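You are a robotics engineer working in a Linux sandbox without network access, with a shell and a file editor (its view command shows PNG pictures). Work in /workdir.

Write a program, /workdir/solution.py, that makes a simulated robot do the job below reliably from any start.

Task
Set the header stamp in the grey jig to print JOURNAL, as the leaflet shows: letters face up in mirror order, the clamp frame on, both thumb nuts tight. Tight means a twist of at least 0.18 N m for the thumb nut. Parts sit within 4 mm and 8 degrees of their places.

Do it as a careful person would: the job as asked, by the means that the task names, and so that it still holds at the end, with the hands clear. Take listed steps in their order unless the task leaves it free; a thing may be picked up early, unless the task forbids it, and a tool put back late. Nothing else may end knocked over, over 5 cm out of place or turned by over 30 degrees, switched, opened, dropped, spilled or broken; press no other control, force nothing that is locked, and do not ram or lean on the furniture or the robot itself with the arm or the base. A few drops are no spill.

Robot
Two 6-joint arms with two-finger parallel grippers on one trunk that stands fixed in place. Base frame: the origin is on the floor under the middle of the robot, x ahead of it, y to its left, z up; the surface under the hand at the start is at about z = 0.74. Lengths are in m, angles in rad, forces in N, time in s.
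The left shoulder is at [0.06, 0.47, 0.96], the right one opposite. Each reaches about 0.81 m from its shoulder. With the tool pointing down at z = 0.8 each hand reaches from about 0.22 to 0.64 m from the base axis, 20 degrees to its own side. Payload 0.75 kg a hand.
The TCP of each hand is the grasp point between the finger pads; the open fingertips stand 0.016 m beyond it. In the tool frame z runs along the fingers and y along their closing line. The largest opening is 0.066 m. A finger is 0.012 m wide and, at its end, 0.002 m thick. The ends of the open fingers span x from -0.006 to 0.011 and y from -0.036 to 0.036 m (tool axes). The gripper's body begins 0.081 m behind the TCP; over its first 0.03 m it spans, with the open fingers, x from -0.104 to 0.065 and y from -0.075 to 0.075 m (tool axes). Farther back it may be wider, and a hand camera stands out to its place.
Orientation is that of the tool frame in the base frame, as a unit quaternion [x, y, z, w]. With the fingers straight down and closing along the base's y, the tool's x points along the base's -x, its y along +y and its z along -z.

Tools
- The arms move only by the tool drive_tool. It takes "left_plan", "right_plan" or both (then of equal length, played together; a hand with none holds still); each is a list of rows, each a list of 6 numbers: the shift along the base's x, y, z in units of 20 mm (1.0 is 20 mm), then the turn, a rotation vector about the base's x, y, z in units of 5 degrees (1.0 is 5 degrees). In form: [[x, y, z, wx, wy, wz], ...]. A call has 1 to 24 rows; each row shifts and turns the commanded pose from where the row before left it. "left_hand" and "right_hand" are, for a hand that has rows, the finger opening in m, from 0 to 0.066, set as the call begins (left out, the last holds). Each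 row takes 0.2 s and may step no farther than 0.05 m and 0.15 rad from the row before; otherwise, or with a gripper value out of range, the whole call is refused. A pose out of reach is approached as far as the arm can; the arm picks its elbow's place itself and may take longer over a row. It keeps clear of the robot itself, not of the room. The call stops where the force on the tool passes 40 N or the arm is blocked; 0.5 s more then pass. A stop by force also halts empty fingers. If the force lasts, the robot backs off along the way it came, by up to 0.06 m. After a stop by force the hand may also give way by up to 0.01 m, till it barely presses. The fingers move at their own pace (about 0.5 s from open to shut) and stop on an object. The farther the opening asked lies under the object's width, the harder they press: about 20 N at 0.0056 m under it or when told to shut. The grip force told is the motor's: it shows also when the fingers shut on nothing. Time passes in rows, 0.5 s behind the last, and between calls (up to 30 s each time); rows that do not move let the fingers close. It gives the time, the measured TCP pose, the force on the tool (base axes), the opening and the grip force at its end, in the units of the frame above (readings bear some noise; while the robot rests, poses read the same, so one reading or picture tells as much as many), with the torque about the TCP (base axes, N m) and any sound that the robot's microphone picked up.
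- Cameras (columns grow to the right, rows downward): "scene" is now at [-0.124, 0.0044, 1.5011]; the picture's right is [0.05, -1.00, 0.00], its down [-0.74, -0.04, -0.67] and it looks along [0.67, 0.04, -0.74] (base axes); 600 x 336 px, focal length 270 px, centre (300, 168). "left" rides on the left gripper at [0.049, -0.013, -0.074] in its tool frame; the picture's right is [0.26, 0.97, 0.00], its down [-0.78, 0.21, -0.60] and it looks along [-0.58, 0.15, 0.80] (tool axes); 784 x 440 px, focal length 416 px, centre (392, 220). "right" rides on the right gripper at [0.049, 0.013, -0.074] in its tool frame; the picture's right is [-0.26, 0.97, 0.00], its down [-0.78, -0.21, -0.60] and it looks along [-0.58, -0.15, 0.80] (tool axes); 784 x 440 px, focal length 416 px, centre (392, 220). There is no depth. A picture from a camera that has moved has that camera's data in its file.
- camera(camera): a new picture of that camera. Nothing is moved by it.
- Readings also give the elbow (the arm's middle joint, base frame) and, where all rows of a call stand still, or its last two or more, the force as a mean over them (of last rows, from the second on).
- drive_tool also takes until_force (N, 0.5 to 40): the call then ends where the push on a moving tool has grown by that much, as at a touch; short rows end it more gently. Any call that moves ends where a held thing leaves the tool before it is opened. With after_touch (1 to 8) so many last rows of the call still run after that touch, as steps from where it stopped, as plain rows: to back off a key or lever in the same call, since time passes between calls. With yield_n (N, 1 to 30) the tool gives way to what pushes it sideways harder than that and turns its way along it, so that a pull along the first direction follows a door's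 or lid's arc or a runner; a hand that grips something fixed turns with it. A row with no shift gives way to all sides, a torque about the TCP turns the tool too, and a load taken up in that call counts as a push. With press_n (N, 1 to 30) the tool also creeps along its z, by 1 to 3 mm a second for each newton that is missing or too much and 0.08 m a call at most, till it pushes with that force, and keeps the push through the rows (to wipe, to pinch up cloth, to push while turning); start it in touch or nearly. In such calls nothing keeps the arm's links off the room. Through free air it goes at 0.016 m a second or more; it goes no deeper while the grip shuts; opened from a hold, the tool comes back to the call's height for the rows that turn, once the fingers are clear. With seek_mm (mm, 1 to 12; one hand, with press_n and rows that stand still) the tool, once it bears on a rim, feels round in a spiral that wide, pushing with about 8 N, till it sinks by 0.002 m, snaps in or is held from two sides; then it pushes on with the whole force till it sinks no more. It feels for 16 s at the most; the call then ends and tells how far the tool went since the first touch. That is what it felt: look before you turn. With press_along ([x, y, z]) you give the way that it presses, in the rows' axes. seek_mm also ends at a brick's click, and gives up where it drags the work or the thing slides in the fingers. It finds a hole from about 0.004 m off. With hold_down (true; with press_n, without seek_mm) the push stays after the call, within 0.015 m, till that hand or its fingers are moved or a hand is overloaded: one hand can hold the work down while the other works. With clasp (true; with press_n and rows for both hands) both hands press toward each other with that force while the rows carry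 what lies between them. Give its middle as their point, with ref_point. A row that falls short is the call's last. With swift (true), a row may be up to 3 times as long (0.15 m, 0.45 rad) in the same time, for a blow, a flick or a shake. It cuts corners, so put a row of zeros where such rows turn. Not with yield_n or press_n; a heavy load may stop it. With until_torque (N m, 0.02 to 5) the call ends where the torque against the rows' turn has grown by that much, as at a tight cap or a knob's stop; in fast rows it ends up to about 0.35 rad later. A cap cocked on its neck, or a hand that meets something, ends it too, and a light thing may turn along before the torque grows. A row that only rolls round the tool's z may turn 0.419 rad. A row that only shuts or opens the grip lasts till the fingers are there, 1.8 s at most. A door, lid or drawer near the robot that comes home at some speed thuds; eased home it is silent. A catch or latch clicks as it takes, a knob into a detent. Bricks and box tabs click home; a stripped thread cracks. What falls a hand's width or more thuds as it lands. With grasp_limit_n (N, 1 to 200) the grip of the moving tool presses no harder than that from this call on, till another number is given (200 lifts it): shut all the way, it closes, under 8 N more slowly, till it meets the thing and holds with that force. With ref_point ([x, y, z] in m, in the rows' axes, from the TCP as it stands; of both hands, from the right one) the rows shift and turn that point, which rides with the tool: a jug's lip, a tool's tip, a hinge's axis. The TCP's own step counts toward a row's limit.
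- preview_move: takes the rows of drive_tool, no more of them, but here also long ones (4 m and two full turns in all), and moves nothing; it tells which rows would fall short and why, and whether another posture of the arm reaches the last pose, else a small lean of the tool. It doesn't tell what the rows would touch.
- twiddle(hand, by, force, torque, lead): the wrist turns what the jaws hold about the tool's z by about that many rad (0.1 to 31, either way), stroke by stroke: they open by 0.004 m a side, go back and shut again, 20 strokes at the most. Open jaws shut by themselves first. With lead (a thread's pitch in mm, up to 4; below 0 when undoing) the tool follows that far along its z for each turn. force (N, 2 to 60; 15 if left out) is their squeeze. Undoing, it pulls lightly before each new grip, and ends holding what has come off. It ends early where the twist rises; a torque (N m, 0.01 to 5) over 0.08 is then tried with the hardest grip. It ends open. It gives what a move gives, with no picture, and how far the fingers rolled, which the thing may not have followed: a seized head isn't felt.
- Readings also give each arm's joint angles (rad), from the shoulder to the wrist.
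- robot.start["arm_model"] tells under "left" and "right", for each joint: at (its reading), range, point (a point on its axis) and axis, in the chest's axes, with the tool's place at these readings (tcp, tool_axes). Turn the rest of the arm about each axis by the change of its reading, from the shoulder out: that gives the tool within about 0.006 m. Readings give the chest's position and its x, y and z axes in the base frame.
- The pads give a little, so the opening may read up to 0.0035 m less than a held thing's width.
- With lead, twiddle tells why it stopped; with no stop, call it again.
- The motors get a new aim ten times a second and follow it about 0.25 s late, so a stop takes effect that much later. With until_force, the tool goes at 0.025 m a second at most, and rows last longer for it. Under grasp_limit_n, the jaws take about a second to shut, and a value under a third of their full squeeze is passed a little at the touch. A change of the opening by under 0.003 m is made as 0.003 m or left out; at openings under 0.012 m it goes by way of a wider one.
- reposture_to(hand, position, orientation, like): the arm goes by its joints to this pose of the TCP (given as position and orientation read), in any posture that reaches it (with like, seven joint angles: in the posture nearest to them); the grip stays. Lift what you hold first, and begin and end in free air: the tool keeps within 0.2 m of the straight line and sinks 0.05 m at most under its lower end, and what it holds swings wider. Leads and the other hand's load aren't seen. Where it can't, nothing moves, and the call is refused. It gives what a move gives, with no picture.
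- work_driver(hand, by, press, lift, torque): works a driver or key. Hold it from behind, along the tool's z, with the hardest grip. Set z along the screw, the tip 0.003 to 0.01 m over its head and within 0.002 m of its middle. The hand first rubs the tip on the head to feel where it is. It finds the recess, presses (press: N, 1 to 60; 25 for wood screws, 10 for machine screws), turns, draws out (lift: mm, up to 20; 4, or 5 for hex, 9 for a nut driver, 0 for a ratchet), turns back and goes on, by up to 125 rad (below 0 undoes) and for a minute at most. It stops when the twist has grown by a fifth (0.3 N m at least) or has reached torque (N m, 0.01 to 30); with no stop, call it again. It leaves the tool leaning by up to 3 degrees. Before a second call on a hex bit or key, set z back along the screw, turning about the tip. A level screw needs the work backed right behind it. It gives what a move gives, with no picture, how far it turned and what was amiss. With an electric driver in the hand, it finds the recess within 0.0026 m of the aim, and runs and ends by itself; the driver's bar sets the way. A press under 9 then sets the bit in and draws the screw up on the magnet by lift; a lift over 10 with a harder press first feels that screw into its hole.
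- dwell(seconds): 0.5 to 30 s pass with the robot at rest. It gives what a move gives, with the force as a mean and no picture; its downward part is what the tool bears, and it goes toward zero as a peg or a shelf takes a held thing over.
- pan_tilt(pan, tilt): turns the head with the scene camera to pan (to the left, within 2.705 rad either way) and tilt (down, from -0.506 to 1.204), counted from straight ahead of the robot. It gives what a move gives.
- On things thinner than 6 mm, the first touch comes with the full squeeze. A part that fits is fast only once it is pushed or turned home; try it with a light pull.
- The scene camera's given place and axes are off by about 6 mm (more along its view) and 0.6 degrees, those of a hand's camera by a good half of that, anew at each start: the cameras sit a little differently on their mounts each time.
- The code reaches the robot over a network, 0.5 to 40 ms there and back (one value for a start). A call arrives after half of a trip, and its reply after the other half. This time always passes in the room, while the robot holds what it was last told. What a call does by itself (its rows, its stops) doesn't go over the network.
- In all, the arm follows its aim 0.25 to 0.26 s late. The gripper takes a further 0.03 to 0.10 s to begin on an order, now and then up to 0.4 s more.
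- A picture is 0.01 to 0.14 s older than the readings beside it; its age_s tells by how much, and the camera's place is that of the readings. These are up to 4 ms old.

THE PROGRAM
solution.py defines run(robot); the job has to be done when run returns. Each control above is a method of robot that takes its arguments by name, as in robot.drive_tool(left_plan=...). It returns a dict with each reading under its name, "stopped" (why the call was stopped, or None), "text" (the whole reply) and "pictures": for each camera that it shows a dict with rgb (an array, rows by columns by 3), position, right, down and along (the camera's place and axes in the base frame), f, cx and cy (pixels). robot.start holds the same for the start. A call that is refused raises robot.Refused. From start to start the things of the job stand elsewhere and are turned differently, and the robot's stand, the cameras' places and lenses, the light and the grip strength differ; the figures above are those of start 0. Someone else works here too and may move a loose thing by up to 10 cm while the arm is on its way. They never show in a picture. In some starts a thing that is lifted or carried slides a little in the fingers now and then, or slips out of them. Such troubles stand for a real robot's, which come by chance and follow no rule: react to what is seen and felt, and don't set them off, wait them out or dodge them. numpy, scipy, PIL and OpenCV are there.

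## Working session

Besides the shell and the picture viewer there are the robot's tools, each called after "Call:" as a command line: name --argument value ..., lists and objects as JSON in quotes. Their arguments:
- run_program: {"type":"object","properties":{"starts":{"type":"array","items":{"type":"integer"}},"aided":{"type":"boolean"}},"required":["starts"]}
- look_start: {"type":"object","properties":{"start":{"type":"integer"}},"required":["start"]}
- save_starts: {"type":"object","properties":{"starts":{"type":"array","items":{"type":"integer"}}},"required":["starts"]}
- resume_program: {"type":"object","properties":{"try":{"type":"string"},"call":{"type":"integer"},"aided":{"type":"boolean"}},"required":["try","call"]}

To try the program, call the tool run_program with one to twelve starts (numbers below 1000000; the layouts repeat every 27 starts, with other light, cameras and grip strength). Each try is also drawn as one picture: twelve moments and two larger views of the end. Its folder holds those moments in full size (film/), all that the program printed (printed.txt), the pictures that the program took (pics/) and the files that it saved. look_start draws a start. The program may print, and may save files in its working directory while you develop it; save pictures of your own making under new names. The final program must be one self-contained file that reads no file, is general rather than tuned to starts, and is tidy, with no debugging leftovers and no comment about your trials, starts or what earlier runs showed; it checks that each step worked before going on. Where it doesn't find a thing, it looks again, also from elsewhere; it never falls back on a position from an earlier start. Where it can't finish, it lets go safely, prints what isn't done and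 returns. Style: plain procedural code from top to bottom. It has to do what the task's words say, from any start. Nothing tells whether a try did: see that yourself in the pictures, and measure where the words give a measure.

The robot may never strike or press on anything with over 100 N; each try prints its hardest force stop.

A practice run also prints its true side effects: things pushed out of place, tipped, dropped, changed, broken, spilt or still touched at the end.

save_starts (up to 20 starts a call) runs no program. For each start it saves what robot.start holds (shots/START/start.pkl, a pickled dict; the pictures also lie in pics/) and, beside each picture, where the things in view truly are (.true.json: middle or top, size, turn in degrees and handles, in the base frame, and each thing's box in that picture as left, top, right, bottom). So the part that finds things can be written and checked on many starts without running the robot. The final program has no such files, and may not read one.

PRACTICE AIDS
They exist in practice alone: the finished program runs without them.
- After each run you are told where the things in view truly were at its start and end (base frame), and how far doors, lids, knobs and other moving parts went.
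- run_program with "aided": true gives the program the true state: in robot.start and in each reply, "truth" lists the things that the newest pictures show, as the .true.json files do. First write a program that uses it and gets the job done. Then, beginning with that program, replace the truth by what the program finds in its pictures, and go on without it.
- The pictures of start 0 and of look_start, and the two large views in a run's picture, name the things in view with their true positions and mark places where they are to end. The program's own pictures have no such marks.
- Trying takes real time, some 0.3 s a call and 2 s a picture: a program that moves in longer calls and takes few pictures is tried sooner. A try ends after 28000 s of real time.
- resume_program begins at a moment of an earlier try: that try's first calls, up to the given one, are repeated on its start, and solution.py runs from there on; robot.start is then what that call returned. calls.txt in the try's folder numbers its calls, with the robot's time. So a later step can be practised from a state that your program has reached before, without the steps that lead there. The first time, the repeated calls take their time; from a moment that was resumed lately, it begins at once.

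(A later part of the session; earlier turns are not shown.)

```bash
cd /workdir; cat src/g_job.py
```

```text
# ---------------------------------------------------------------- the job

RESTING = np.diag(np.r_[2, 2, 1.5, 0.015, 0.015, 0.05] ** 2)
PATIENCE = 2600  # s
TIGHT, WRIST_FRICTION, STROKE, NUT_GAP = 0.18, 0.04, 2.85, 38.0
IN_HAND = np.diag(np.r_[2, 0.6, 2, 0.03, 0.1, 0.03] ** 2)
LONG_IN_HAND = np.diag(np.r_[2, 0.4, 1.5, 0.003, 0.05, 0.003] ** 2)
FRAME_AIMS = [(0, -0.8, 0), (0, -0.8, 0), (-1, -0.8, 0), (1, -0.8, 0), (0, -1.8, 0), (0, 0.5, 0)]


def lose(part):
    part.last, part.pose, part.done = part.pose if part.pose is not None else part.last, None, False


def mistrust(world, part, place):
    """Gives up a part's pose. What seemed to be a fallen part there has to show more clearly to be believed again."""
    if part.fallen:
        world.mirages.append(carry(place, part.shape.points).mean(0))
    lose(part)


def pick(world, part):
    """Looks at a part from above its grip, takes it and checks the hold. Gives the arm that holds it, or None."""
    for _ in range(3):
        plan, before = plan_pick(world, part), part.pose
        if not np.isfinite(plan.cost):
            return mistrust(world, part, before)
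        arm, tool = plan.arm, part.pose @ inv(plan.grip)
        make_way(world, arm)
        travel(world, arm, moved(tool, max(40, CLEAR - 6 - lowest(arm, tool)) * tool[:3, 2] / tool[2, 2]), WIDE)
        view = look(world, arm)
        if not refind(world, view, part, RESTING * (5 if part.fallen else 1)):
            lose(part)
        notice(world, view, part.fallen)
        if part.pose is None:
            return mistrust(world, part, before)
        if seated(world, part) or part.unread and not part.fallen:
            return None
        if part.shape is NUT:
            part.pose = part.pose @ pose(R=turn(Z, -yaw_of(inv(before) @ part.pose)))
        change = between(before, part.pose)
        if norm(change[:3]) + 60 * norm(change[3:]) < 9:
            break
    else:
        return None
    if not line_up(world, arm, plan.grip, moved(part.pose, 4 * Z), 1.4, gap=plan.width + OPENING):
        return None
    sink(world, arm, plan.grip, part.pose)
    set_fingers(world, arm, 0)
    if abs(arm.gap - plan.width + 1.5) > 3.5:
        set_fingers(world, arm, plan.width + OPENING)
        return mistrust(world, part, part.pose) if part.fallen else None
    arm.load, arm.grip, arm.width = part, inv(tool_of(arm)) @ part.pose, plan.width
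    lose(part)
    return arm


def squared(grip):
    """A box's pose in the fingers with its sides flat on the pads."""
    axis = grip[:3, np.abs(grip[1, :3]).argmax()]
    return moved(pose(PAD * Z), np.r_[0, 0, 0, np.cross(axis, Y) * np.sign(axis[1])]) @ pose(-PAD * Z) @ grip


def measure_grip(world, arm, view):
    """Measures how the part sits in the fingers, also where it has slid. False where the view doesn't show it there.

    The frame's long edges fit wherever it has slid along them, so its place is always searched for."""
    tool, shape, long = tool_of(arm), arm.load.shape, arm.load.shape is FRAME
    guess, axes, pads = tool @ (squared(arm.grip) if long else arm.grip), np.kron(np.eye(2), tool[:3, :3]), tool @ pose(PAD * Z)
    doubt = axes @ (LONG_IN_HAND if long else IN_HAND) @ axes.T
    fit = fit_edges(view, shape, guess, guess, doubt)
    if long or fit.score < 0.58:
        starts = [pads @ pose((x, 0, z), turn(Y, tilt)) @ inv(pads) @ guess
                  for x in SLIDES for z in (-3, 0, 3) for tilt in ((-4, 0, 4) if long else (0,))]
        starts.append(match_colours(view, shape, guess, 4 * doubt, (), None))
        slid = max((fit_edges(view, shape, T, guess, 4 * doubt) for T in starts), key=lambda fit: fit.score)
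        fit = slid if slid.score > max(0.55, fit.score + (0.02 if long else 0.06)) else fit
    if fit.count < 30 or fit.score < 0.45:
        return False
    arm.grip = inv(tool) @ fit.pose
    return True


def in_pocket(world, part):
    if part.pose is None or part.fallen:
        return False
    x, y, z = (inv(world.stamp.pose) @ part.pose)[:3, 3]
    return abs(x) < 2.5 and abs(y) < POCKET_END and abs(z - FLOOR) < 3 and lean_of(part.pose) < 6


def gap_for(world, letter):
    """How much wider than a letter its gap in the row is, and the later letter, if any, that ends the gap."""
    later = next((part for part in map(world.parts.get, WORD[WORD.index(letter) + 1:]) if in_pocket(world, part)), None)
    end = POCKET_END if later is None else (inv(world.stamp.pose) @ later.pose)[1, 3] - WIDTH[later.name] / 2
    return end - letter_place(world, letter) - WIDTH[letter] / 2, later


def letter_place(world, letter, packed=False):
    """A letter's y in the pocket: against its neighbour as that stands, or with the whole row packed to the right end."""
    k = WORD.index(letter)
    end = -POCKET_END + sum(WIDTH[other] for other in WORD[:k])
    if k and not packed and world.parts[WORD[k - 1]].pose is not None:
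        end = max(end, (inv(world.stamp.pose) @ world.parts[WORD[k - 1]].pose)[1, 3] + WIDTH[WORD[k - 1]] / 2)
    return end + WIDTH[letter] / 2


def goal_of(world, part):
    if part.name in WORD:
        return world.stamp.pose @ pose((0, letter_place(world, part.name), FLOOR))
    if part.shape is FRAME:
        return world.stamp.pose @ pose(RIM * Z)
    return world.stamp.pose @ pose((0, part.side * STUD_Y, THREAD_TOP))


def insert_letter(world, arm, goal):
    """Lowers the held letter into the pocket beside its neighbour, and pushes the row together with it."""
    letter = arm.load.name
    aside = min(3.5, gap_for(world, letter)[0] / 2 + 0.3)
    if not (line_up(world, arm, arm.grip, goal @ pose((0, max(aside, 3), 37)), 1.6)
            and line_up(world, arm, arm.grip, goal @ pose((0, aside, 11)), 0.9)
            and work_down(world, arm, goal @ pose((0, aside, -0.5)), 3.5)):
        return False
    if letter != WORD[-1]:
        tool, along = goal @ pose((0, aside, -0.5)) @ inv(arm.grip), world.stamp.pose[:2, 1]
        before = (inv(world.stamp.pose) @ tool_of(arm) @ arm.grip)[1, 3]
        push = min(12, before - letter_place(world, letter, True) + 3)
        swing(world, arm, tool, [(*(-share * push * along), 0) for share in (0.35, 0.7, 1)])
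        after = (inv(world.stamp.pose) @ tool_of(arm) @ arm.grip)[1, 3]
        swing(world, arm, tool, [(*((after - before) * along), 0)])
    return True


def insert_frame(world, arm, goal):
    """Lowers the frame over the letters and works it down the studs. It isn't wiggled on top of the letters: they would tip."""
    entry = moved(goal, next(world.frame_aims))
    if not line_up(world, arm, arm.grip, moved(entry, 29 * Z), 0.8, 70) or sink(world, arm, arm.grip, moved(entry, 12 * Z)) > 5.5:
        return False
    arm.load.waits = True
    return work_down(world, arm, moved(goal, 8 * Z), 4) and work_down(world, arm, moved(goal, -2 * Z), 5.3)


def start_nut(world, arm, goal):
    return line_up(world, arm, arm.grip, moved(goal, 9 * Z), 0.7) and work_down(world, arm, moved(goal, -Z), 3.5)


def put_down(world, arm, spot):
    line_up(world, arm, arm.grip, moved(spot, 5 * Z), 3)
    return sink(world, arm, arm.grip, moved(spot, -2.5 * Z)) < 8


def way_in(part, final):
    """The height from which a part is looked at before it is lowered, and what lowers it."""
    if not final:
        return 25, put_down
    return (55, insert_letter) if part.name in WORD else (45, insert_frame) if part.shape is FRAME else (26, start_nut)


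def place(world, arm):
    """Takes the held part to its goal, or else to a free spot or back where it was, and lets go there."""
    part = arm.load
    for attempt in range(7):
        part.goal = goal_of(world, part)
        plan = plan_place(world, arm, attempt < 5)
        if not np.isfinite(plan.cost):
            plan = Bag(final=False, place=part.last)
        height, put = way_in(part, plan.final)
        hover = moved(plan.place, height * Z) @ inv(arm.grip)
        travel(world, arm, hover)
        if not holding(arm):
            break
        before, stamp = arm.grip, world.stamp.pose
        seen = measure_grip(world, arm, look(world, arm))
        change = between(before, arm.grip)
        if attempt < 6 and (norm(change[:3]) + 40 * norm(change[3:]) > 6 or not seen and attempt < 1):
            continue
        if put(world, arm, world.stamp.pose @ inv(stamp) @ plan.place) or attempt == 6:
            part.pose, arm.load = tool_of(arm) @ arm.grip, None
            set_fingers(world, arm, arm.width + OPENING)
            travel(world, arm, hover)
            set_fingers(world, arm, WIDE)
            view = look(world, arm)
            if part.fallen or not refind(world, view, part, RESTING):
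                lose(part)
                notice(world, view)
            elif plan.final and part.name in WORD[1:]:
                refind(world, view, world.parts[WORD[WORD.index(part.name) - 1]], RESTING)
            return
        if not holding(arm):
            break
    part.last, arm.load = tool_of(arm), None
    travel(world, arm, aloft(arm, tool_of(arm)), WIDE)


def seated(world, part):
    miss = between(goal_of(world, part), part.pose)
    if part.shape is NUT:
        return norm(miss[:2]) < 5 and -10 < miss[2] < 3 and lean_of(part.pose) < 8
    if part.shape is FRAME:
        return norm(miss[:2]) < 3 and -5 < miss[2] < 2.2 and lean_of(part.pose) < 2.5
    slack = (inv(world.stamp.pose) @ part.pose)[1, 3] - letter_place(world, part.name, True)
    most = 2 if part.name == WORD[-2] and not in_pocket(world, world.parts[WORD[-1]]) else 6
    return in_pocket(world, part) and -2.5 < slack < most and lean_of(part.pose) < 4 and abs(miss[5]) < 0.1 and not part.waits


def find(world, part):
    return any(find_frame(world) if part.shape is FRAME else search(world, [part], 12, again) for again in (False, True))


def row_stands(world):
    """Looks the row over. A letter that no view shows standing in the pocket is to be set anew, with all after it."""
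    doubted, middle = [world.parts[letter] for letter in WORD], carry(world.stamp.pose, 60 * Z)
    for yaw in (0, 50, 100):
        view = look_at(world, nearer_arm(world, middle), middle, 170, yaw) if doubted else None
        if view is not None:
            doubted = [part for part in doubted if not (refind(world, view, part, RESTING) and in_pocket(world, part))]
    for part in doubted:
        lose(part)
        for letter in WORD[WORD.index(part.name):]:
            world.parts[letter].done = False
    return not doubted


def bring_nearer(world, part):
    """Moves a part toward its seat, or first a later letter out of its gap."""
    if part.name in WORD:
        room, later = gap_for(world, part.name)
        if later is not None and room < 2.2:
            part, later.waits = later, True
    part.goal, part.tries = goal_of(world, part), part.tries + 1
    arm = pick(world, part)
    if arm is not None:
        place(world, arm)


def grip_nut(world, arm, pads, wrist):
    """Lets go of a nut on its stud, rolls the wrist to an angle, and grips the nut anew. pads: where the pads are to be."""
    if holding(arm):
        set_fingers(world, arm, NUT_GAP)
    follow(world, arm, lift_path(arm, max(2, pads[2, 3] + PAD + 14 - tool_of(arm)[2, 3])))
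    if abs(wrist - arm.q[5]) > 0.1:
        roll(world, arm, wrist - arm.q[5])
    q = read_joints(arm, pads @ pose(-PAD * Z))
    goal = true_tool(arm, np.r_[q[:5], wrist]) @ pose(PAD * Z)
    line_up(world, arm, pose(PAD * Z), goal, 1.1, gap=NUT_GAP)
    miss = between(goal, tool_of(arm) @ pose(PAD * Z))
    if norm(miss[:2]) > 3 or abs(miss[2]) > 3.5:
        return False
    set_fingers(world, arm, 0)
    return holding(arm)


def twist_on(world, arm, pads):
    """Twists a nut on in small steps from a fresh grip, as far as the fingers hold. Gives the greatest twist felt."""
    twists = [WRIST_FRICTION]
    if grip_nut(world, arm, pads, arm.q[5] if arm.q[5] < STROKE - 0.4 else -STROKE):
        while len(twists) < 6 and roll(world, arm, 0.065) and holding(arm):
            twists.append(arm.twist)
    return max(twists) - WRIST_FRICTION


def run_down(world, arm, pads):
    """Turns a nut down its stud, stroke by stroke, till it also resists a fresh grip. Gives the twist felt there."""
    misses = 0
    for _ in range(16):
        misses = 0 if grip_nut(world, arm, pads, -STROKE) else misses + 1
        if misses == 3:
            break
        if not misses and not roll(world, arm, 2 * STROKE, until_torque=0.08):
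            twist = twist_on(world, arm, pads)
            if twist > 0.6 * TIGHT:
                return twist
    return 0.0


def twist_tight(world, arm, pads):
    """Runs a nut down and twists it on from several grips. Gives the twist that two of them have reached."""
    peaks = [0.0, run_down(world, arm, pads)]
    while max(peaks) and len(peaks) < (6 if sorted(peaks)[-2] >= TIGHT else 11):
        peaks.append(twist_on(world, arm, pads))
    return sorted(peaks)[-2]


def tighten(world, nut):
    """Runs a nut down its stud, stroke by stroke, and twists it tight."""
    middle, nut.tries = carry(world.stamp.pose, (0, nut.side * STUD_Y, FRAME_TOP + 11)), nut.tries + 2
    arm = nearer_arm(world, middle)
    outward = (middle - arm.shoulder) * [1, 1, 0] / norm((middle - arm.shoulder)[:2])
    leans = np.arange(0, 14, 0.5)
    choices = np.array([pose(middle, turn(np.cross(outward, Z), lean) @ DOWN) for lean in leans])
    pads = choices[(strain(arm, choices @ pose(-PAD * Z)) + (leans / 5) ** 2).argmin()]
    hover = moved(pads @ pose(-PAD * Z), 30 * Z)
    make_way(world, arm)
    travel(world, arm, true_tool(arm, np.r_[read_joints(arm, hover)[:5], np.clip(arm.q[5], -2, 2)]), WIDE)
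    arm.width = NUT_WIDTH
    set_fingers(world, arm, NUT_GAP)
    twist = twist_tight(world, arm, pads)
    if holding(arm):
        set_fingers(world, arm, NUT_GAP)
    travel(world, arm, moved(tool_of(arm), 30 * Z))
    set_fingers(world, arm, WIDE)
    nut.pose, nut.fallen = pose(middle - 11 * Z), False
    if not refind(world, look(world, arm), nut, RESTING + np.diag(np.r_[0, 0, 4, 0, 0, 0])):
        lose(nut)
        return False
    return twist >= TIGHT and nut.pose[2, 3] < TABLE + FRAME_TOP + 2.5


def new_world(robot):
    world = Bag(robot=robot, parts=new_parts(), rests=[], mirages=[], bare=np.zeros(GROUND.shape[:2], bool),
                yaws=cycle((20, 60, -20, 90, 40)), frame_aims=cycle(FRAME_AIMS))
    world.arms = [Bag(name=name, shoulder=np.array([60, 470 * side, 960.0]), errors=np.zeros(15), load=None)
                  for name, side in SHOULDER_SIDE.items()]
    take_readings(world, robot.start)
    for arm in world.arms:
        reset_aim(arm)
        arm.mount = inv(tool_of(arm)) @ camera_pose(robot.start["pictures"][arm.name])
    world.parts["first nut"].side, world.parts["second nut"].side = SIDES
    return world


def assemble(world):
    """Fits the parts in their order, from wherever they lie or come to lie: the letters, the frame, and each nut.

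    The frame only goes on a row that was just seen to stand; off its seat on the stamp, it goes to the table first."""
    while world.time < PATIENCE and all(part.tries < 14 for part in world.parts.values()):
        part = next((part for part in world.parts.values() if not part.done), None)
        if part is None or part.pose is None and not find(world, part):
            return
        if part.unread and not part.fallen:
            read_label(world, part)
            part.unread = False
        part.waits = part.shape is FRAME and part.pose[2, 3] > TABLE + 25
        if seated(world, part):
            part.done = part.shape is not NUT or tighten(world, part)
        elif part.shape is not FRAME or part.waits or row_stands(world):
            bring_nearer(world, part)


def stand_clear(world):
    for arm in world.arms:
        if arm.load is not None:
            travel(world, arm, moved(arm.load.last, 25 * Z) @ inv(arm.grip))
            put_down(world, arm, arm.load.last)
            arm.load = None
        if arm.gap < NUT_GAP:
            set_fingers(world, arm, arm.gap + OPENING)
        park(world, arm)


def run(robot):
    world = new_world(robot)
    try:
        if any(find_stamp(world) for _ in range(2)):
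            find_frame(world)
            search(world, [part for part in world.parts.values() if part.shape is not FRAME], 9)
            assemble(world)
    except robot.Refused as refusal:
        print("The robot refused a move:", refusal)
    stand_clear(world)
    left = [part.name for part in world.parts.values() if not part.done]
    print("Not done: " + ", ".join(left) if left else "JOURNAL is set, the frame is on and both nuts are tight.")
```

```bash
cd /workdir; cat src/a_geom.py src/b_kin.py src/b_shapes.py
```

```text
from itertools import cycle
from types import SimpleNamespace as Bag

import cv2
import numpy as np
from scipy.spatial import cKDTree
from scipy.spatial.transform import Rotation

TABLE = 740.0
X, Y, Z = np.eye(3)


# ---------------------------------------------------------------- poses (4 x 4, in mm)

def pose(p=(0, 0, 0), R=None):
    T = np.eye(4)
    T[:3, 3] = p
    if R is not None:
        T[:3, :3] = R
    return T


def turn(axis, degrees):
    return Rotation.from_rotvec(np.radians(degrees) * np.asarray(axis, float)).as_matrix()


def inv(T):
    return pose(-T[:3, :3].T @ T[:3, 3], T[:3, :3].T)


def carry(T, points):
    return np.asarray(points, float) @ T[:3, :3].T + T[:3, 3]


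def moved(T, step):
    """T shifted by step[:3] and turned about its own origin by step[3:], both in outer axes."""
    step = np.r_[step, np.zeros(6 - len(step))]
    return pose(T[:3, 3] + step[:3], Rotation.from_rotvec(step[3:]).as_matrix() @ T[:3, :3])


def between(A, B):
    """The step that takes pose A to pose B."""
    return np.r_[B[:3, 3] - A[:3, 3], Rotation.from_matrix(B[:3, :3] @ A[:3, :3].T).as_rotvec()]


def norm(v):
    return np.linalg.norm(v, axis=-1)


def yaw_of(T):
    return np.degrees(np.arctan2(T[1, 0] - T[0, 1], T[0, 0] + T[1, 1]))


def lean_of(T):
    return np.degrees(np.arccos(np.clip(T[2, 2], -1, 1)))


def spread(shift, lean, yaw=None):
    """Covariance of a pose step from its deviations in mm and degrees."""
    return np.diag(np.r_[np.ones(3) * shift, np.radians([lean, lean, lean if yaw is None else yaw])] ** 2)


# ---------------------------------------------------------------- the arm's geometry

SHOULDER_SIDE = {"left": 1, "right": -1}
UPPER_ARM, FOREARM, HAND = np.array([60.0, 0, 300]), 300.0, 199.7
BENT = np.arctan2(UPPER_ARM[0], UPPER_ARM[2])


def about(axis, angle):
    c, s = np.cos(angle), np.sin(angle)
    return np.array([[c, 0, s], [0, 1, 0], [-s, 0, c]] if axis == "y" else [[c, -s, 0], [s, c, 0], [0, 0, 1]])


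def links(shoulder, q):
    """The tool's pose, and a point on each joint's axis and that axis."""
    waist = about("z", q[0])
    fore = waist @ about("y", q[1] + q[2])
    rolled = fore @ about("z", q[3])
    hand = rolled @ about("y", q[4])
    elbow = shoulder + waist @ about("y", q[1]) @ UPPER_ARM
    wrist = elbow + FOREARM * fore[:, 2]
    tool = pose(wrist + HAND * hand[:, 2], hand @ about("z", q[5]))
    return (tool, np.array([shoulder, shoulder, elbow, wrist, wrist, wrist]),
            np.array([Z, waist[:, 1], waist[:, 1], fore[:, 2], rolled[:, 1], hand[:, 2]]))


def forward(shoulder, q):
    return links(shoulder, q)[0]


def joints(shoulder, T):
    """The joint angles for one or many tool poses, elbow up; the arm is nearly stretched where a pose is too far."""
    w = T[..., :3, 3] - HAND * T[..., :3, 2] - shoulder
    upper = norm(UPPER_ARM)
    elbow = np.arccos(np.clip((norm(w) ** 2 - upper ** 2 - FOREARM ** 2) / (2 * upper * FOREARM), -1, 0.985))
    pitch = np.arctan2(norm(w[..., :2]), w[..., 2]) - np.arctan2(FOREARM * np.sin(elbow), upper + FOREARM * np.cos(elbow))
    waist = np.arctan2(w[..., 1], w[..., 0])
    (cw, cf), (sw, sf) = np.cos([waist, pitch + elbow]), np.sin([waist, pitch + elbow])
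    fore = np.moveaxis(np.array([[cw * cf, sw * cf, -sf], [-sw, cw, 0 * cw], [cw * sf, sw * sf, cf]]), (0, 1), (-2, -1))
    M = fore @ T[..., :3, :3]
    return np.stack([waist, pitch - BENT, elbow + BENT, np.arctan2(M[..., 1, 2], M[..., 0, 2]),
                     np.arccos(np.clip(M[..., 2, 2], -1, 1)), np.arctan2(M[..., 2, 1], -M[..., 2, 0])], -1)


# ---------------------------------------------------------------- where the hands truly are
# An arm's errors: six joint offsets, the shift of its base, and the step of its camera on the hand.

ERROR_DOUBT = np.r_[0.02, 0.008, 0.008, 0.045, 0.045, 0.045, 6, 4, 3, 2.5, 2.5, 2.5, 0.005, 0.005, 0.005]
STAMP_DOUBT = np.r_[25, 25, 0.1]


def true_tool(arm, q):
    return forward(arm.shoulder + arm.errors[6:9], q + arm.errors[:6])


def read_joints(arm, T):
    """The joint readings at which the tool truly stands at pose T."""
    return joints(arm.shoulder + arm.errors[6:9], T) - arm.errors[:6]


def true_camera(arm, q):
    return true_tool(arm, q) @ moved(arm.mount, arm.errors[9:])


def stamp_steps(world, arm, q):
    """How each unknown moves the stamp's pose against the pose at which this arm's camera sees it."""
    tool, points, axes = links(arm.shoulder + arm.errors[6:9], q + arm.errors[:6])
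    hand, eye, middle = tool[:3, :3].T, true_camera(arm, q)[:3, 3], world.stamp.pose[:3, 3]
    steps, first = np.zeros((33, 6)), 0 if arm.name == "left" else 15
    steps[first:first + 15] = -np.block([[np.cross(axes, middle - points), axes], [np.eye(3), 0 * hand],
                                         [hand, 0 * hand], [np.cross(hand, middle - eye), hand]])
    steps[30:] = np.eye(6)[[0, 1, 5]]
    return steps.T


def calibrate(world):
    """Fits both arms' errors and the stamp's place to all sightings of the stamp."""
    prior = np.diag(np.r_[ERROR_DOUBT, ERROR_DOUBT, STAMP_DOUBT] ** -2.0)
    left, right = world.arms
    for _ in range(5):
        values = np.r_[left.errors, right.errors, between(world.stamp.first, world.stamp.pose)[[0, 1, 5]]]
        known, pull = prior.copy(), -prior @ values
        for sight in world.sights:
            J = stamp_steps(world, sight.arm, sight.q)
            miss = between(world.stamp.pose, true_camera(sight.arm, sight.q) @ sight.pose)
            weight = sight.known / (1 + sight.misfit / 20)
            known += J.T @ weight @ J
            pull += J.T @ weight @ miss
        world.doubt = np.linalg.inv(known)
        step = world.doubt @ pull
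        left.errors, right.errors = left.errors + step[:15], right.errors + step[15:30]
        world.stamp.pose = moved(world.stamp.pose, [step[30], step[31], 0, 0, 0, step[32]])
        for sight in world.sights:
            miss = between(world.stamp.pose, true_camera(sight.arm, sight.q) @ sight.pose)
            sight.misfit = miss @ sight.known @ miss


# ---------------------------------------------------------------- the parts' shapes (origin: middle of the underside)

INK = 5
WOOD, RED = (195, 150, 100), (175, 42, 42)
BRASS, GREY = ((165, 125, 40), (115, 70, 18)), ((75, 80, 90), (55, 58, 62))
WALNUT, STEEL = ((105, 72, 58), (70, 45, 32)), ((185, 185, 190), (165, 165, 168))
BLACK, BEECH = ((52, 55, 63), (38, 39, 42)), ((170, 135, 95), (125, 95, 62))
WHITE, SHADE = ((205, 200, 195), (170, 160, 150)), ((45, 25, 12), (45, 25, 12))
SIDES = (-1, 1)
FLOOR, RIM, POCKET_END, STUD_Y, STUD_TOP, FRAME_TOP = 30.0, 38.0, 56.9, 92.1, 58.0, 46.0
THREAD_TOP, NUT_WIDTH = 52.0, 25.5
WORD = "JOURNAL"
WIDTH = {"J": 12.0, "O": 17.9, "U": 16.4, "R": 15.9, "N": 16.8, "A": 17.5, "L": 13.8}
ROUND = np.c_[np.cos(np.arange(20) * np.pi / 10), np.sin(np.arange(20) * np.pi / 10)]
GLYPHS = {  # anticlockwise outlines, clockwise holes; x is the letter's up
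    "J": [[(7.9, 0), (7.9, 4.4), (-3.6, 4.4), (-5.3, 4), (-6.7, 2.8), (-7.6, 0.6), (-7.9, -1.5), (-7.8, -3.6), (-5.5, -4.3),
           (-5.5, -2), (-5.1, -0.7), (-3.9, 0)]],
    "O": [ROUND * (8.05, 7.55), ROUND * (4.8, -4.4)],
    "U": [[(8, 6.8), (-2, 6.8), (-4.3, 6.3), (-6.3, 4.9), (-7.6, 2.7), (-8.1, 0), (-7.6, -2.7), (-6.3, -4.9), (-4.3, -6.3),
           (-2, -6.8), (8, -6.8), (8, -3.5), (-2.2, -3.5), (-3.7, -2.9), (-4.6, -1.5), (-4.85, 0), (-4.6, 1.5), (-3.7, 2.9),
           (-2.2, 3.5), (8, 3.5)]],
    "R": [[(8, -6.55), (8, -2), (7.7, 0), (6.7, 1.8), (5, 2.9), (3, 3.2), (1.1, 2.8), (-0.7, 1.5), (-8, 6.55), (-8, 2.75),
           (-3, -0.6), (-1.7, -2.3), (-1.7, -2.95), (-8, -2.95), (-8, -6.55)],
          [(4.9, -2.95), (1.6, -2.95), (2.1, -0.5), (3.4, -0.1), (4.6, -1.1)]],
    "N": [[(8, 7), (-8, 7), (-8, 4.35), (2.1, -3.9), (-8, -3.9), (-8, -7), (8, -7), (8, -4.35), (-2.1, 3.9), (8, 3.9)]],
    "A": [[(8, 1), (-8, 7.3), (-8, 4.15), (-3.7, 2.45), (-3.7, -2.45), (-8, -4.15), (-8, -7.3), (8, -1)],
          [(2.5, 0), (-0.5, -1.15), (-0.5, 1.15)]],
    "L": [[(8, -5.55), (8, -1.9), (-4.9, -1.9), (-4.9, 5.5), (-8, 5.5), (-8, -5.55)]],
}


def box(x, y, z, paint):
    ends = np.array([x if np.ndim(x) else (-x, x), y if np.ndim(y) else (-y, y), z], float)
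    return ends.min(1), ends.max(1), 0, paint


def post(y, radius, z, paint):
    return np.array([-radius, y - radius, z[0]], float), np.array([radius, y + radius, z[1]], float), radius, paint


def line(a, b, n):
    a, b = np.array(a, float), np.array(b, float)
    return a + (np.arange(n) + 0.5)[:, None] / n * (b - a), np.tile((b - a) / norm(b - a), (n, 1))


def rect(x, y, z, nx, ny):
    return [line((-x, s * y, z), (x, s * y, z), nx) for s in SIDES] + [line((s * x, -y, z), (s * x, y, z), ny) for s in SIDES]


def uprights(x, y, z, n):
    return [line((a * x, b * y, z[0]), (a * x, b * y, z[1]), n) for a in SIDES for b in SIDES]


def ring(y, radius, z, n):
    a = np.arange(n) * 2 * np.pi / n
    return np.c_[radius * np.cos(a), y + radius * np.sin(a), z + 0 * a], np.c_[-np.sin(a), np.cos(a), 0 * a]


def assembled(solids, edges, prints=()):
    """An edge is its points and tangents, and maybe the one side from which it shows."""
    return Bag(solids=solids, prints=prints, points=np.vstack([e[0] for e in edges]), tangents=np.vstack([e[1] for e in edges]),
               facing=np.vstack([e[2] if len(e) > 2 else 0 * e[1] for e in edges]))


def grown(shape):
    """A shape's solids with a margin round them."""
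    return Bag(solids=[(low - 3, high + 3, radius and radius + 3, paint) for low, high, radius, paint in shape.solids], prints=())


def inked(outlines):
    ink = np.zeros((20 * INK, 20 * INK), np.uint8)
    cv2.fillPoly(ink, [np.round(16 * INK * (np.array(o) + 10)).astype(np.int32) for o in outlines], 1, shift=4)
    return ink


def stamp_shape():
    solids = [box(31.55, 115.6, (0, 18), GREY), box(22.3, 106.3, (18, FLOOR), WALNUT), box(12, 138, (0, 3.6), GREY)]
    edges = (rect(19.5, 61.9, RIM, 16, 40) + rect(19.5, 61.9, FLOOR, 12, 30) + uprights(19.5, 61.9, (FLOOR, RIM), 3)
             + rect(14.45, POCKET_END, FLOOR, 12, 30) + rect(14.45, POCKET_END, 36.55, 8, 20) + rect(15.6, 58.05, RIM, 8, 20)
             + rect(31.55, 115.6, 18, 14, 40) + rect(12, 138, 3.6, 7, 0))
    for s in SIDES:
        for x, y, top in ((14.45, POCKET_END, 36.55), (15.6, 58.05, RIM)):
            solids += [box((s * x, s * 19.5), 61.9, (FLOOR, top), BRASS), box(19.5, (s * y, s * 61.9), (FLOOR, top), BRASS)]
        solids += [post(s * STUD_Y, 11, (FLOOR, RIM), BRASS), post(s * STUD_Y, 3, (RIM, STUD_TOP - 1), STEEL),
                   post(s * 128.4, 4.5, (3.6, 6.5), STEEL)]
        edges += [ring(s * STUD_Y, 11, RIM, 28), ring(s * STUD_Y, 11, FLOOR, 28), ring(s * STUD_Y, 2, STUD_TOP, 10),
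                  ring(s * 128.4, 4.5, 6.5, 12)] + [line((a * 12, s * 117, 3.6), (a * 12, s * 137, 3.6), 6) for a in SIDES]
    return assembled(solids, edges)


def frame_shape():
    solids, edges = [], uprights(19.9, 106, (0.2, 7.7), 3)
    for z in (0.2, 7.7):
        edges += rect(19.9, 106, z, 20, 50) + rect(10.95, 57.85, z, 12, 30)
    for s in SIDES:
        solids += [box((s * 10.95, s * 19.9), 106, (0.2, 7.7), BLACK), box(19.9, (s * 57.85, s * 106), (0.2, 7.7), BLACK)]
        edges += [ring(s * STUD_Y, 3.7, 7.7, 24)] + [line((a * 11.5, s * 57.85, 7.7), (a * 19.5, s * 57.85, 7.7), 6) for a in SIDES]
    return assembled(solids, edges)


def letter_shape(letter, glyph=True):
    half = WIDTH[letter] / 2
    solids = [box(14, half, (0, 7.5), BEECH), box(10, half, (7.5, 30.5), BEECH), box(9.75, half - 0.2, (30.5, 31), WHITE)]
    edges = (rect(14, half, 0, 10, 6) + rect(14, half, 7.5, 0, 6) + uprights(14, half, (0, 7.5), 3)
             + uprights(9.95, half, (7.5, 30.5), 8) + rect(9.75, half - 0.2, 31, 12, 10)
             + [line((a * 10, b * half, 7.5), (a * 14, b * half, 7.5), 2) for a in SIDES for b in SIDES])
    if not glyph:
        return assembled(solids + [box(7, half - 2.5, (31, 33), (RED, RED))], edges + rect(10, half, 7.5, 0, 4))
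    for outline in map(np.array, GLYPHS[letter]):
        for a, b in zip(outline, np.roll(outline, -1, 0)):
            for z, side in ((31, 1), (33, -1)):
                points, tangents = line((*a, z), (*b, z), max(1, int(norm(b - a) / 1.3)))
                edges.append((points, tangents, side * np.cross(tangents, Z)))
    ink = inked(GLYPHS[letter])
    return assembled(solids, edges, [(33, ink, RED), (32, ink, (110, 25, 25))])


def nut_shape():
    return assembled([post(0, 12.6, (4, 13), BRASS), post(0, 7.6, (0, 4), BRASS)],
                     [ring(0, 12.6, 13, 72), ring(0, 12.6, 4, 48), ring(0, 3.2, 13, 36), ring(0, 7.6, 0, 48), ring(0, 3.2, 0, 24)],
                     [(z, inked([3.2 * ROUND]), SHADE[0]) for z in (-0.05, 13.05)])


STAMP, FRAME, NUT = stamp_shape(), frame_shape(), nut_shape()
LETTERS = {letter: letter_shape(letter) for letter in WORD}
BLANKS = {letter: letter_shape(letter, False) for letter in WORD}
FINGER_PARTS = [np.array([[x, y, z] for x, y, z in ((5, 0, 16.5), (-5, 0, 16.5), (5, 2, 16.5), (-5, 2, 16.5), (21, 0, -45),
                                                    (-18, 0, -45), (21, 21, -45), (-18, 21, -45))], float),
                np.array([[x, y, z] for y in (0, 26) for x, z in ((20, -43), (25.5, -48), (28, -55), (27, -62), (-10, -62),
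                                                                   (-10, -45))], float)]
```

```bash
cd /workdir; cat src/c_vision.py src/d_arms.py
```

```text
# ---------------------------------------------------------------- fitting shapes to pictures

def project(view, points):
    c = carry(inv(view.cam), points)
    return view.f * c[..., :2] / np.maximum(c[..., 2:], 1.0) + view.centre


def rays(view, pixels):
    pixels = np.asarray(pixels, float)
    return np.concatenate([(pixels - view.centre) / view.f, np.ones(pixels.shape[:-1] + (1,))], -1) @ view.cam[:3, :3].T


def on_level(view, pixels, z):
    d = rays(view, pixels)
    return view.cam[:3, 3] + d * ((z - view.cam[2, 3]) / np.minimum(d[..., 2], -1e-3))[..., None]


def sample(image, pixels):
    pixels = pixels.astype(np.float32)
    flat = pixels.reshape(len(pixels), -1, 2)
    out = cv2.remap(image, flat, None, cv2.INTER_LINEAR, borderMode=cv2.BORDER_REPLICATE)
    return out.reshape(pixels.shape[:-1] + image.shape[2:])


def in_view(view, pixels):
    u, v = np.round(pixels).astype(int).reshape(-1, 2).T
    h, w = view.free.shape
    ok = (u >= 2) & (u < w - 2) & (v >= 2) & (v < h - 2)
    ok[ok] = view.free[v[ok], u[ok]]
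    return ok.reshape(pixels.shape[:-1])


def cast(shape, T, eye, directions):
    """Where rays from the eye first meet a shape (inf where they miss), and its colour there."""
    o = carry(inv(T), eye)
    d = directions @ T[:3, :3]
    d = np.where(np.abs(d) < 1e-9, 1e-9, d)
    depth, colour = np.full(len(d), np.inf), np.zeros((len(d), 3))
    for low, high, radius, (top, side) in shape.solids:
        a, b = (low - o) / d, (high - o) / d
        near, far = np.minimum(a, b), np.maximum(a, b)
        if radius:
            e = o[:2] - (low + high)[:2] / 2
            aa, bb = (d[:, :2] ** 2).sum(1), d[:, :2] @ e
            square = bb ** 2 - aa * (e @ e - radius ** 2)
            root = np.sqrt(np.abs(square)) * np.sign(square)
            near[:, :2], far[:, :2] = ((-bb - root) / aa)[:, None], ((-bb + root) / aa)[:, None]
        enter = near.max(1)
        hit = (enter < far.min(1)) & (enter > 0) & (enter < depth)
        depth[hit] = enter[hit]
        colour[hit] = np.where((near[hit, 2] >= enter[hit])[:, None], top, side)
    for z, ink, paint in shape.prints:
        reach = (z - o[2]) / d[:, 2]
        cell = np.round((o[:2] + d[:, :2] * np.clip(reach, -1e4, 1e4)[:, None]) * INK + len(ink) / 2).astype(int)
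        hit = (reach > 0) & (reach < depth) & ((cell >= 0) & (cell < len(ink))).all(1)
        hit[hit] = ink[cell[hit, 1], cell[hit, 0]] > 0
        depth[hit], colour[hit] = reach[hit], paint
    return depth, colour


def seen_edges(view, shape, T, others=()):
    """The points on a shape's edges that the view can show, with their tangents, in the shape's axes."""
    eye = view.cam[:3, 3]
    shown = ((carry(inv(T), eye) - shape.points) * shape.facing).sum(1) >= 0
    points, tangents = [shape.points[shown]], [shape.tangents[shown]]
    for low, high, radius, _ in shape.solids:
        if radius:
            middle = (low + high) / 2
            e = (carry(inv(T), eye) - middle)[:2]
            for side in (-1, 1):
                a = np.arctan2(e[1], e[0]) + side * np.arccos(min(1.0, radius / (norm(e) + 1e-9)))
                z = np.arange(low[2] + 1, high[2] - 0.9, 1.5)
                points.append(np.outer(z, Z) + [middle[0] + radius * np.cos(a), middle[1] + radius * np.sin(a), 0])
                tangents.append(np.tile(Z, (len(z), 1)))
    points, tangents = np.vstack(points), np.vstack(tangents)
    world = carry(T, points)
    ok = in_view(view, project(view, world)) & (carry(inv(view.cam), world)[:, 2] > 25)
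    points, tangents, d = points[ok], tangents[ok], world[ok] - eye
    ok = np.ones(len(d), bool)
    for other, place in [(shape, T), *others]:
        ok &= cast(other, place, eye, d)[0] > 1 - 0.6 / norm(d)
    return points[ok], tangents[ok]


def edge_steps(view, T, points, tangents):
    """Pixels and normals of edge points, and how a step of the pose moves each along its normal."""
    world = carry(T, points)
    pixels = project(view, world)
    along = project(view, world + 0.2 * tangents @ T[:3, :3].T) - pixels
    along /= norm(along)[:, None] + 1e-9
    normals = np.c_[-along[:, 1], along[:, 0]]
    c = carry(inv(view.cam), world)
    slope = np.c_[normals, -(normals * c[:, :2]).sum(1) / c[:, 2]] * view.f / c[:, 2:] @ view.cam[:3, :3].T
    return pixels, normals, np.c_[slope, np.cross(world - T[:3, 3], slope)]


def nearest_edges(view, pixels, normals, reach):
    """For each point the offset to the likeliest picture edge along its normal, and that edge's weight."""
    offsets = np.arange(-np.ceil(reach) - 1, np.ceil(reach) + 1.1, 0.5)
    line = pixels[:, None] + offsets[None, :, None] * normals[:, None]
    across = np.c_[-normals[:, 1], normals[:, 0]][:, None]
    profile = sum(sample(view.tone, line + k * across) for k in (-1.5, 0, 1.5)) / 3
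    rise = norm(profile[:, 2:] - profile[:, :-2])
    offsets, inner = offsets[2:-2], rise[:, 1:-1]
    peak = (inner >= rise[:, :-2]) & (inner > rise[:, 2:]) & in_view(view, line[:, 2:-2])
    worth = peak * inner / (inner + 8 * view.grain) * np.exp(-0.5 * (offsets / (0.7 * reach)) ** 2)
    k, n = worth.argmax(1), np.arange(len(pixels))
    a, b, c = rise[n, k], rise[n, k + 1], rise[n, k + 2]
    found = offsets[k] + 0.25 * np.clip((a - c) / np.minimum(a - 2 * b + c, -1e-6), -1, 1)
    return found, np.where(worth[n, k] > 0, b ** 2 / (b ** 2 + (2.5 * view.grain) ** 2), 0)


def fit_edges(view, shape, T, guess, doubt, others=(), reaches=(5, 4, 3, 2.5, 2, 1.5, 1.5)):
    """Refines pose T so that the shape's edges lie on the picture's. guess and doubt are its prior."""
    prior = np.linalg.inv(doubt)
    fit = Bag(pose=T, score=0.0, count=0, known=np.zeros((6, 6)))
    for n, reach in enumerate(reaches):
        if n % 3 == 0:
            points, tangents = seen_edges(view, shape, fit.pose, others)
            if len(points) < 12:
                return Bag(pose=T, score=0.0, count=0, known=np.zeros((6, 6)))
        pixels, normals, J = edge_steps(view, fit.pose, points, tangents)
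        offset, strength = nearest_edges(view, pixels, normals, reach)
        step = np.zeros(6)
        for _ in range(4):
            rest = offset - J @ step
            w = strength / (1 + (rest / (0.4 * reach)) ** 2) ** 2 / (1 + reach ** 2 / 2)
            fit.known = J.T * w @ J
            step = np.linalg.solve(fit.known + prior, J.T @ (w * offset) - prior @ between(guess, fit.pose))
        fit.pose = moved(fit.pose, step)
        fit.score, fit.count = float(np.mean(strength * np.exp(-0.5 * (rest / 0.8) ** 2))), len(points)
    return fit


def painted(view, shape, T, others, ground):
    """Points spread over a shape's picture and a border round it, with the colours expected there."""
    outline = project(view, carry(T, shape.points))
    low, high = outline.min(0), outline.max(0)
    border = 0.12 * (high - low).min() + 3
    low, high = np.maximum(low - border, 0), np.minimum(high + border, view.free.shape[::-1])
    if (high - low).min() < 6:
        return np.zeros((0, 3)), np.zeros((0, 3))
    pixels = low + np.random.default_rng(0).random((2500, 2)) * (high - low)
    pixels = pixels[in_view(view, pixels)]
    eye, d = view.cam[:3, 3], rays(view, pixels)
    depth, colour = cast(shape, T, eye, d)
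    on = np.isfinite(depth)
    if on.sum() < 20:
        return np.zeros((0, 3)), np.zeros((0, 3))
    apart, nearest = cKDTree(pixels[on]).query(pixels)
    depth, colour[~on] = depth[on][nearest], ground if ground is not None else 0
    keep = on | ((apart < border) & (ground is not None))
    behind = np.full(len(d), np.inf)
    for other, place in others:
        reach, paint = cast(other, place, eye, d)
        keep &= ~on | (reach > depth)
        colour[~on & (reach < behind)] = paint[~on & (reach < behind)]
        behind = np.minimum(behind, reach)
    return carry(inv(T), eye + d * depth[:, None])[keep][:450], colour[keep][:450]


def channels(rgb):
    """Lightness, redness and yellowness on a logarithmic scale."""
    mix = np.array([[0.15, 1, 0.3], [0.25, -1, 0.7], [0.05, 0, -1]], np.float32)
    return np.log(np.asarray(rgb, np.float32) + 14) @ mix


def likeness(view, image, points, colours, poses):
    """How well the picture shows these colours at these points, for each pose (1 at best)."""
    pixels = project(view, np.einsum("hij,nj->hni", poses[:, :3, :3], points) + poses[:, None, :3, 3])
    w = in_view(view, pixels)[..., None].astype(np.float32)
    seen, wanted, n = sample(image, pixels), channels(colours)[None], w.sum(1, keepdims=True) + 1e-3
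    seen, wanted = w * (seen - (w * seen).sum(1, keepdims=True) / n), w * (wanted - (w * wanted).sum(1, keepdims=True) / n)
    size = np.sqrt((seen ** 2).sum((1, 2)) * (wanted ** 2).sum((1, 2))) + 1e-3
    return (seen * wanted).sum((1, 2)) / size * np.sqrt(w.mean((1, 2)))


def match_colours(view, shape, guess, doubt, others, ground):
    """Searches round the guess for the pose at which the shape's colours match the picture best."""
    rng = np.random.default_rng(1)
    prior, middle, width = np.linalg.inv(doubt), np.zeros(6), 1.5 * doubt
    for n, (count, blur) in enumerate(((900, 2), (350, 2), (250, 1), (200, 1), (200, 0), (200, 0))):
        if n % 2 == 0:
            points, colours = painted(view, shape, moved(guess, middle), others, ground)
            if len(points) < 40:
                return guess
        steps = middle + rng.standard_normal((count, 6)) @ np.linalg.cholesky(width).T
        poses = np.tile(guess, (count, 1, 1))
        poses[:, :3, 3] += steps[:, :3]
        poses[:, :3, :3] = Rotation.from_rotvec(steps[:, 3:]).as_matrix() @ guess[:3, :3]
        worth = likeness(view, view.colours[blur], points, colours, poses) - 0.002 * (steps @ prior * steps).sum(1)
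        best = steps[np.argsort(-worth)[:20]]
        weights = np.linspace(1, 0.2, 20) ** 2
        middle, width = np.average(best, 0, weights), 1.2 * np.cov(best.T, aweights=weights) + 0.03 * width
    return moved(guess, middle)


def locate(view, shape, guess, doubt, others=(), ground=WOOD, search=True):
    """The pose of a shape in a view, with how well its edges (score) and colours (alike) agree."""
    starts = [guess] + ([match_colours(view, shape, guess, doubt, others, ground)] if search else [])
    fits = [fit_edges(view, shape, T, guess, doubt, others) for T in starts]
    for fit in fits:
        points, colours = painted(view, shape, fit.pose, others, ground)
        fit.alike = float(likeness(view, view.colours[0], points, colours, fit.pose[None])[0]) if len(points) >= 40 else 0.0
    return max(fits, key=lambda fit: fit.score + fit.alike)


def finger_mask(view, tool, gap):
    """True where the fingers leave the view free."""
    hidden = np.zeros(view.rgb.shape[:2], np.uint8)
    for side in (-1, 1):
        for part in FINGER_PARTS:
            corners = project(view, carry(tool, (part + [0, gap / 2, 0]) * [1, side, 1]))
            cv2.fillConvexPoly(hidden, cv2.convexHull(np.round(np.clip(corners, -4000, 4000)).astype(np.int32)), 1)
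    return cv2.dilate(hidden, np.ones((7, 7), np.uint8)) == 0


def new_view(picture, cam):
    rgb = np.asarray(picture["rgb"], np.float32)
    view = Bag(rgb=rgb, cam=cam, f=picture["f"], centre=np.array([picture["cx"], picture["cy"]]) - 0.5)
    view.tone = cv2.GaussianBlur(np.sqrt(rgb + 8), (0, 0), 0.7)
    view.grain = max(0.035, float(np.median(norm(np.diff(view.tone[::3], axis=1)))))
    view.colours = [cv2.GaussianBlur(channels(rgb), (0, 0), blur) for blur in (1.0, 2.0, 4.0)]
    view.free = np.ones(rgb.shape[:2], bool)
    return view


# ---------------------------------------------------------------- moving the soft arms
# A joint rests behind its aim, by gravity and against the way it last turned. So every exact move ends alike,
# coming down from above, and what it misses by is taken off the next aim.

DOWN = turn(Y, 180)
SINKING = np.array([-0.004, -0.006, -0.003, 0, 0, 0])
RISING = np.array([0.006, -0.034, -0.014, 0, 0, 0])
HALTED = np.array([0, -0.018, -0.007, 0, 0, 0])
WIDE, CLEAR, REACH = 66.0, TABLE + 80, 600.5
HAND_ENDS = np.array([[x, y, z] for x, half, z in ((-6, 35, 16), (6, 35, 16), (65, 30, -61), (65, 60, -81), (-104, 45, -81),
                                                   (-70, 75, -81), (40, 75, -81)) for y in (-half, half)], float)


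def take_readings(world, reply):
    world.time = reply["t"]
    for arm in world.arms:
        turned = Rotation.from_quat(reply[arm.name + "_orientation"]).as_matrix()
        arm.q = joints(arm.shoulder, pose(1000 * np.array(reply[arm.name + "_position"]), turned))
        arm.straight = reply[arm.name + "_joint angles"][3] < BENT + 0.08
        arm.gap = 1000 * reply[arm.name + "_finger_gap"]
        arm.twist = -turned[:, 2] @ reply[arm.name + "_wrist_torque"]


def tool_of(arm):
    return true_tool(arm, arm.q)


def holding(arm):
    return arm.gap > arm.width - 6


def reset_aim(arm):
    arm.aim, arm.miss = forward(arm.shoulder, arm.q + HALTED), np.zeros(6)


def bend_elbow(world, arm):
    """Brings back an elbow that has reached its straight position, from which rows don't lead back."""
    q = arm.q + [0, -0.3, 0.45, 0, -0.15, 0]
    T = forward(arm.shoulder, q)
    take_readings(world, world.robot.reposture_to(hand=arm.name, position=(T[:3, 3] / 1000).tolist(), like=np.insert(q, 2, 0).tolist(),
                                                  orientation=Rotation.from_matrix(T[:3, :3]).as_quat().tolist()))


def within_reach(arm, aim):
    outward = carry(aim, -HAND * Z) - arm.shoulder
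    return moved(aim, min(0.0, REACH / norm(outward) - 1) * outward)


def rows_for(step):
    return max(norm(step[:3]) / 49, norm(step[3:]) / 0.147)


def drive(world, arm, steps, gap=None, pace=1.0, **options):
    """Moves the arm's aim by these steps. False where the robot stopped the move or fell short of it."""
    rows, aim = [], arm.aim
    for step in steps:
        count = int(rows_for(step) / pace) + 1
        rows += [(np.r_[step[:3] / 20, np.degrees(step[3:]) / 5] / count).tolist()] * count
        aim = moved(aim, step)
    fingers = {} if gap is None else {arm.name + "_hand": min(gap, WIDE) / 1000}
    for first in range(0, len(rows), 24):
        reply = world.robot.drive_tool(**{arm.name + "_plan": rows[first:first + 24]}, **(fingers if first == 0 else {}), **options)
        take_readings(world, reply)
        if reply["stopped"] or "out of reach" in reply["text"] or arm.straight:
            if arm.straight:
                bend_elbow(world, arm)
            reset_aim(arm)
            return False
    arm.aim = aim
    return True


def roll(world, arm, angle, **options):
    """Rolls the hand about the line of its fingers, in long rows where the robot takes them."""
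    step = np.r_[0, 0, 0, angle * arm.aim[:3, 2]]
    try:
        return drive(world, arm, [step], pace=2.8, **options)
    except world.robot.Refused:
        return drive(world, arm, [step], **options)


def follow(world, arm, path, gap=None):
    """Aims the arm at these joint angles in turn."""
    aims = [arm.aim] + [within_reach(arm, moved(forward(arm.shoulder, q), -arm.miss)) for q in path]
    return drive(world, arm, [between(a, b) for a, b in zip(aims, aims[1:])], gap)


def set_fingers(world, arm, gap):
    drive(world, arm, [np.zeros(6)], gap)


def lowest(arm, tool):
    ends = HAND_ENDS if arm.load is None else np.vstack([HAND_ENDS, carry(arm.grip, arm.load.shape.points)])
    return carry(tool, ends)[:, 2].min()


def aloft(arm, tool):
    return moved(tool, max(0.0, CLEAR - lowest(arm, tool)) * Z)


def drawn_back(tool):
    """Where the hand may turn without coming near what stands at the back of the table."""
    return moved(tool, min(0.0, 570 - tool[0, 3]) * X)


def lift_path(arm, height):
    rises = [rise for rise in (2, 12, 32) if rise < height - 2] + [height]
    return [read_joints(arm, moved(tool_of(arm), rise * Z)) + RISING for rise in rises]


def last_stretch(arm, tool):
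    """Aims that bring the tool down to a pose with shoulder and elbow both sinking, however far the arm is stretched."""
    wrist = carry(tool, -HAND * Z)
    lifted = read_joints(arm, tool) - [0, 11 / norm(wrist - arm.shoulder), 0.01, 0, 0, 0]
    rise = carry(true_tool(arm, lifted), -HAND * Z) - wrist
    leads = ((1, RISING), (0.8, RISING * [1, 0.5, 1, 0, 0, 0]), (0.5, SINKING), (0.2, SINKING), (0, SINKING))
    return [read_joints(arm, moved(tool, share * rise)) + lead for share, lead in leads]


def learn_miss(arm, tool, gain):
    """Allows in further aims for what the hand has missed this pose by."""
    arm.miss = arm.miss + gain * between(forward(arm.shoulder, read_joints(arm, tool)), forward(arm.shoulder, arm.q))


def way_to(arm, tool):
    """Aims that lead up, over all that stands on the table, and from above to a true pose of the tool."""
    now, above = tool_of(arm), aloft(arm, moved(tool, 14 * Z))
    path = lift_path(arm, aloft(arm, now)[2, 3] - now[2, 3])
    if norm(between(now, tool)[3:]) > 0.3 or norm((tool - now)[:2, 3]) > 60:
        a, b = read_joints(arm, drawn_back(aloft(arm, now))), read_joints(arm, drawn_back(above))
        fine = [read_joints(arm, aloft(arm, drawn_back(true_tool(arm, q)))) + RISING for q in np.linspace(a, b, 150)]
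        for q, onward in zip(fine, fine[1:]):
            if rows_for(between(forward(arm.shoulder, path[-1]), forward(arm.shoulder, onward))) > 0.98:
                path.append(q)
    if above[2, 3] > tool[2, 3] + 16:
        path.append(read_joints(arm, above) + RISING)
    return path + last_stretch(arm, tool)


def travel(world, arm, tool, gap=None):
    arrived = any(follow(world, arm, way_to(arm, tool), gap) for _ in range(2))
    if arrived:
        learn_miss(arm, tool, 0.9)
        arm.aim, arm.miss = moved(arm.aim, 0.15 * arm.miss), 0.85 * arm.miss
    return arrived


def park(world, arm):
    place = pose((300, 0.85 * arm.shoulder[1], 980), DOWN)
    if norm(between(tool_of(arm), place)[:3]) > 45:
        travel(world, arm, place)


def height_play(arm, tool):
    """How many times more than usual the hand's height scatters, where the arm is nearly stretched."""
    return float(np.clip(0.65 / (read_joints(arm, tool)[2] - BENT), 1, 2))


def line_up(world, arm, grip, goal, tolerance, length=0.0, gap=None):
    """Comes down, anew if need be, till the pose `grip` (in the tool's axes) meets its goal; length weighs the yaw."""
    tool, first_miss, heights = goal @ inv(grip), arm.miss, []
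    play = height_play(arm, tool)
    for attempt in range(6):
        rise = lift_path(arm, 2) if tool_of(arm)[2, 3] < tool[2, 3] + 8 else []
        if not follow(world, arm, rise + last_stretch(arm, tool), gap if attempt == 0 else None):
            return False
        miss = between(goal, tool_of(arm) @ grip)
        heights.append(miss[2] / play)
        if sum(height > 6 for height in heights) > 1 or len(heights) > 3 and min(heights[-4:]) > 2:
            arm.miss = first_miss
            return False
        learn_miss(arm, tool, 0.85 if norm(miss[:3]) > 5 * play else 0.6)
        if norm(miss[:2]) + length * abs(miss[5]) < tolerance * (1 + 0.15 * attempt) and abs(miss[2]) < 2.5 * play:
            return True
    return False


def sink(world, arm, grip, goal):
    """Goes on down to the goal. Gives the height over it at which the pose `grip` stays."""
    now = tool_of(arm) @ grip
    count = int(max(0.0, now[2, 3] - goal[2, 3]) / 4.5) + 1
    heights = np.linspace(now[2, 3] - goal[2, 3], 0, count + 1)[1:]
    follow(world, arm, [read_joints(arm, moved(goal, height * Z) @ inv(grip)) + SINKING for height in heights])
    return (tool_of(arm) @ grip)[2, 3] - goal[2, 3]


def swing(world, arm, tool, shifts):
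    """Swings the fingers round a pose by the wrist alone, which sticks far less than the arm."""
    wrist, aims = carry(tool, -HAND * Z), []
    for x, y, yaw in shifts:
        R = Rotation.from_rotvec(np.cross(tool[:3, 2], (x, y, 0)) / HAND + np.radians(yaw) * tool[:3, 2]).as_matrix() @ tool[:3, :3]
        aims.append(read_joints(arm, pose(wrist + HAND * R[:, 2], R)) + SINKING)
    follow(world, arm, aims)


def work_down(world, arm, goal, enough):
    """Sinks the held part, wiggling it where it is held up, till it is within `enough` of the goal's height."""
    for reach in (0, 2, 3.5):
        if reach:
            turns = np.linspace(0, 4 * np.pi, 15)
            circles = np.c_[reach * np.cos(turns), reach * np.sin(turns), 0.35 * reach * np.sin(1.5 * turns)]
            swing(world, arm, moved(goal, -reach * Z) @ inv(arm.grip), [*circles, np.zeros(3)])
        else:
            sink(world, arm, arm.grip, goal)
        if not holding(arm):
            break
        if (tool_of(arm) @ arm.grip)[2, 3] - goal[2, 3] < enough:
            return True
    return False
```

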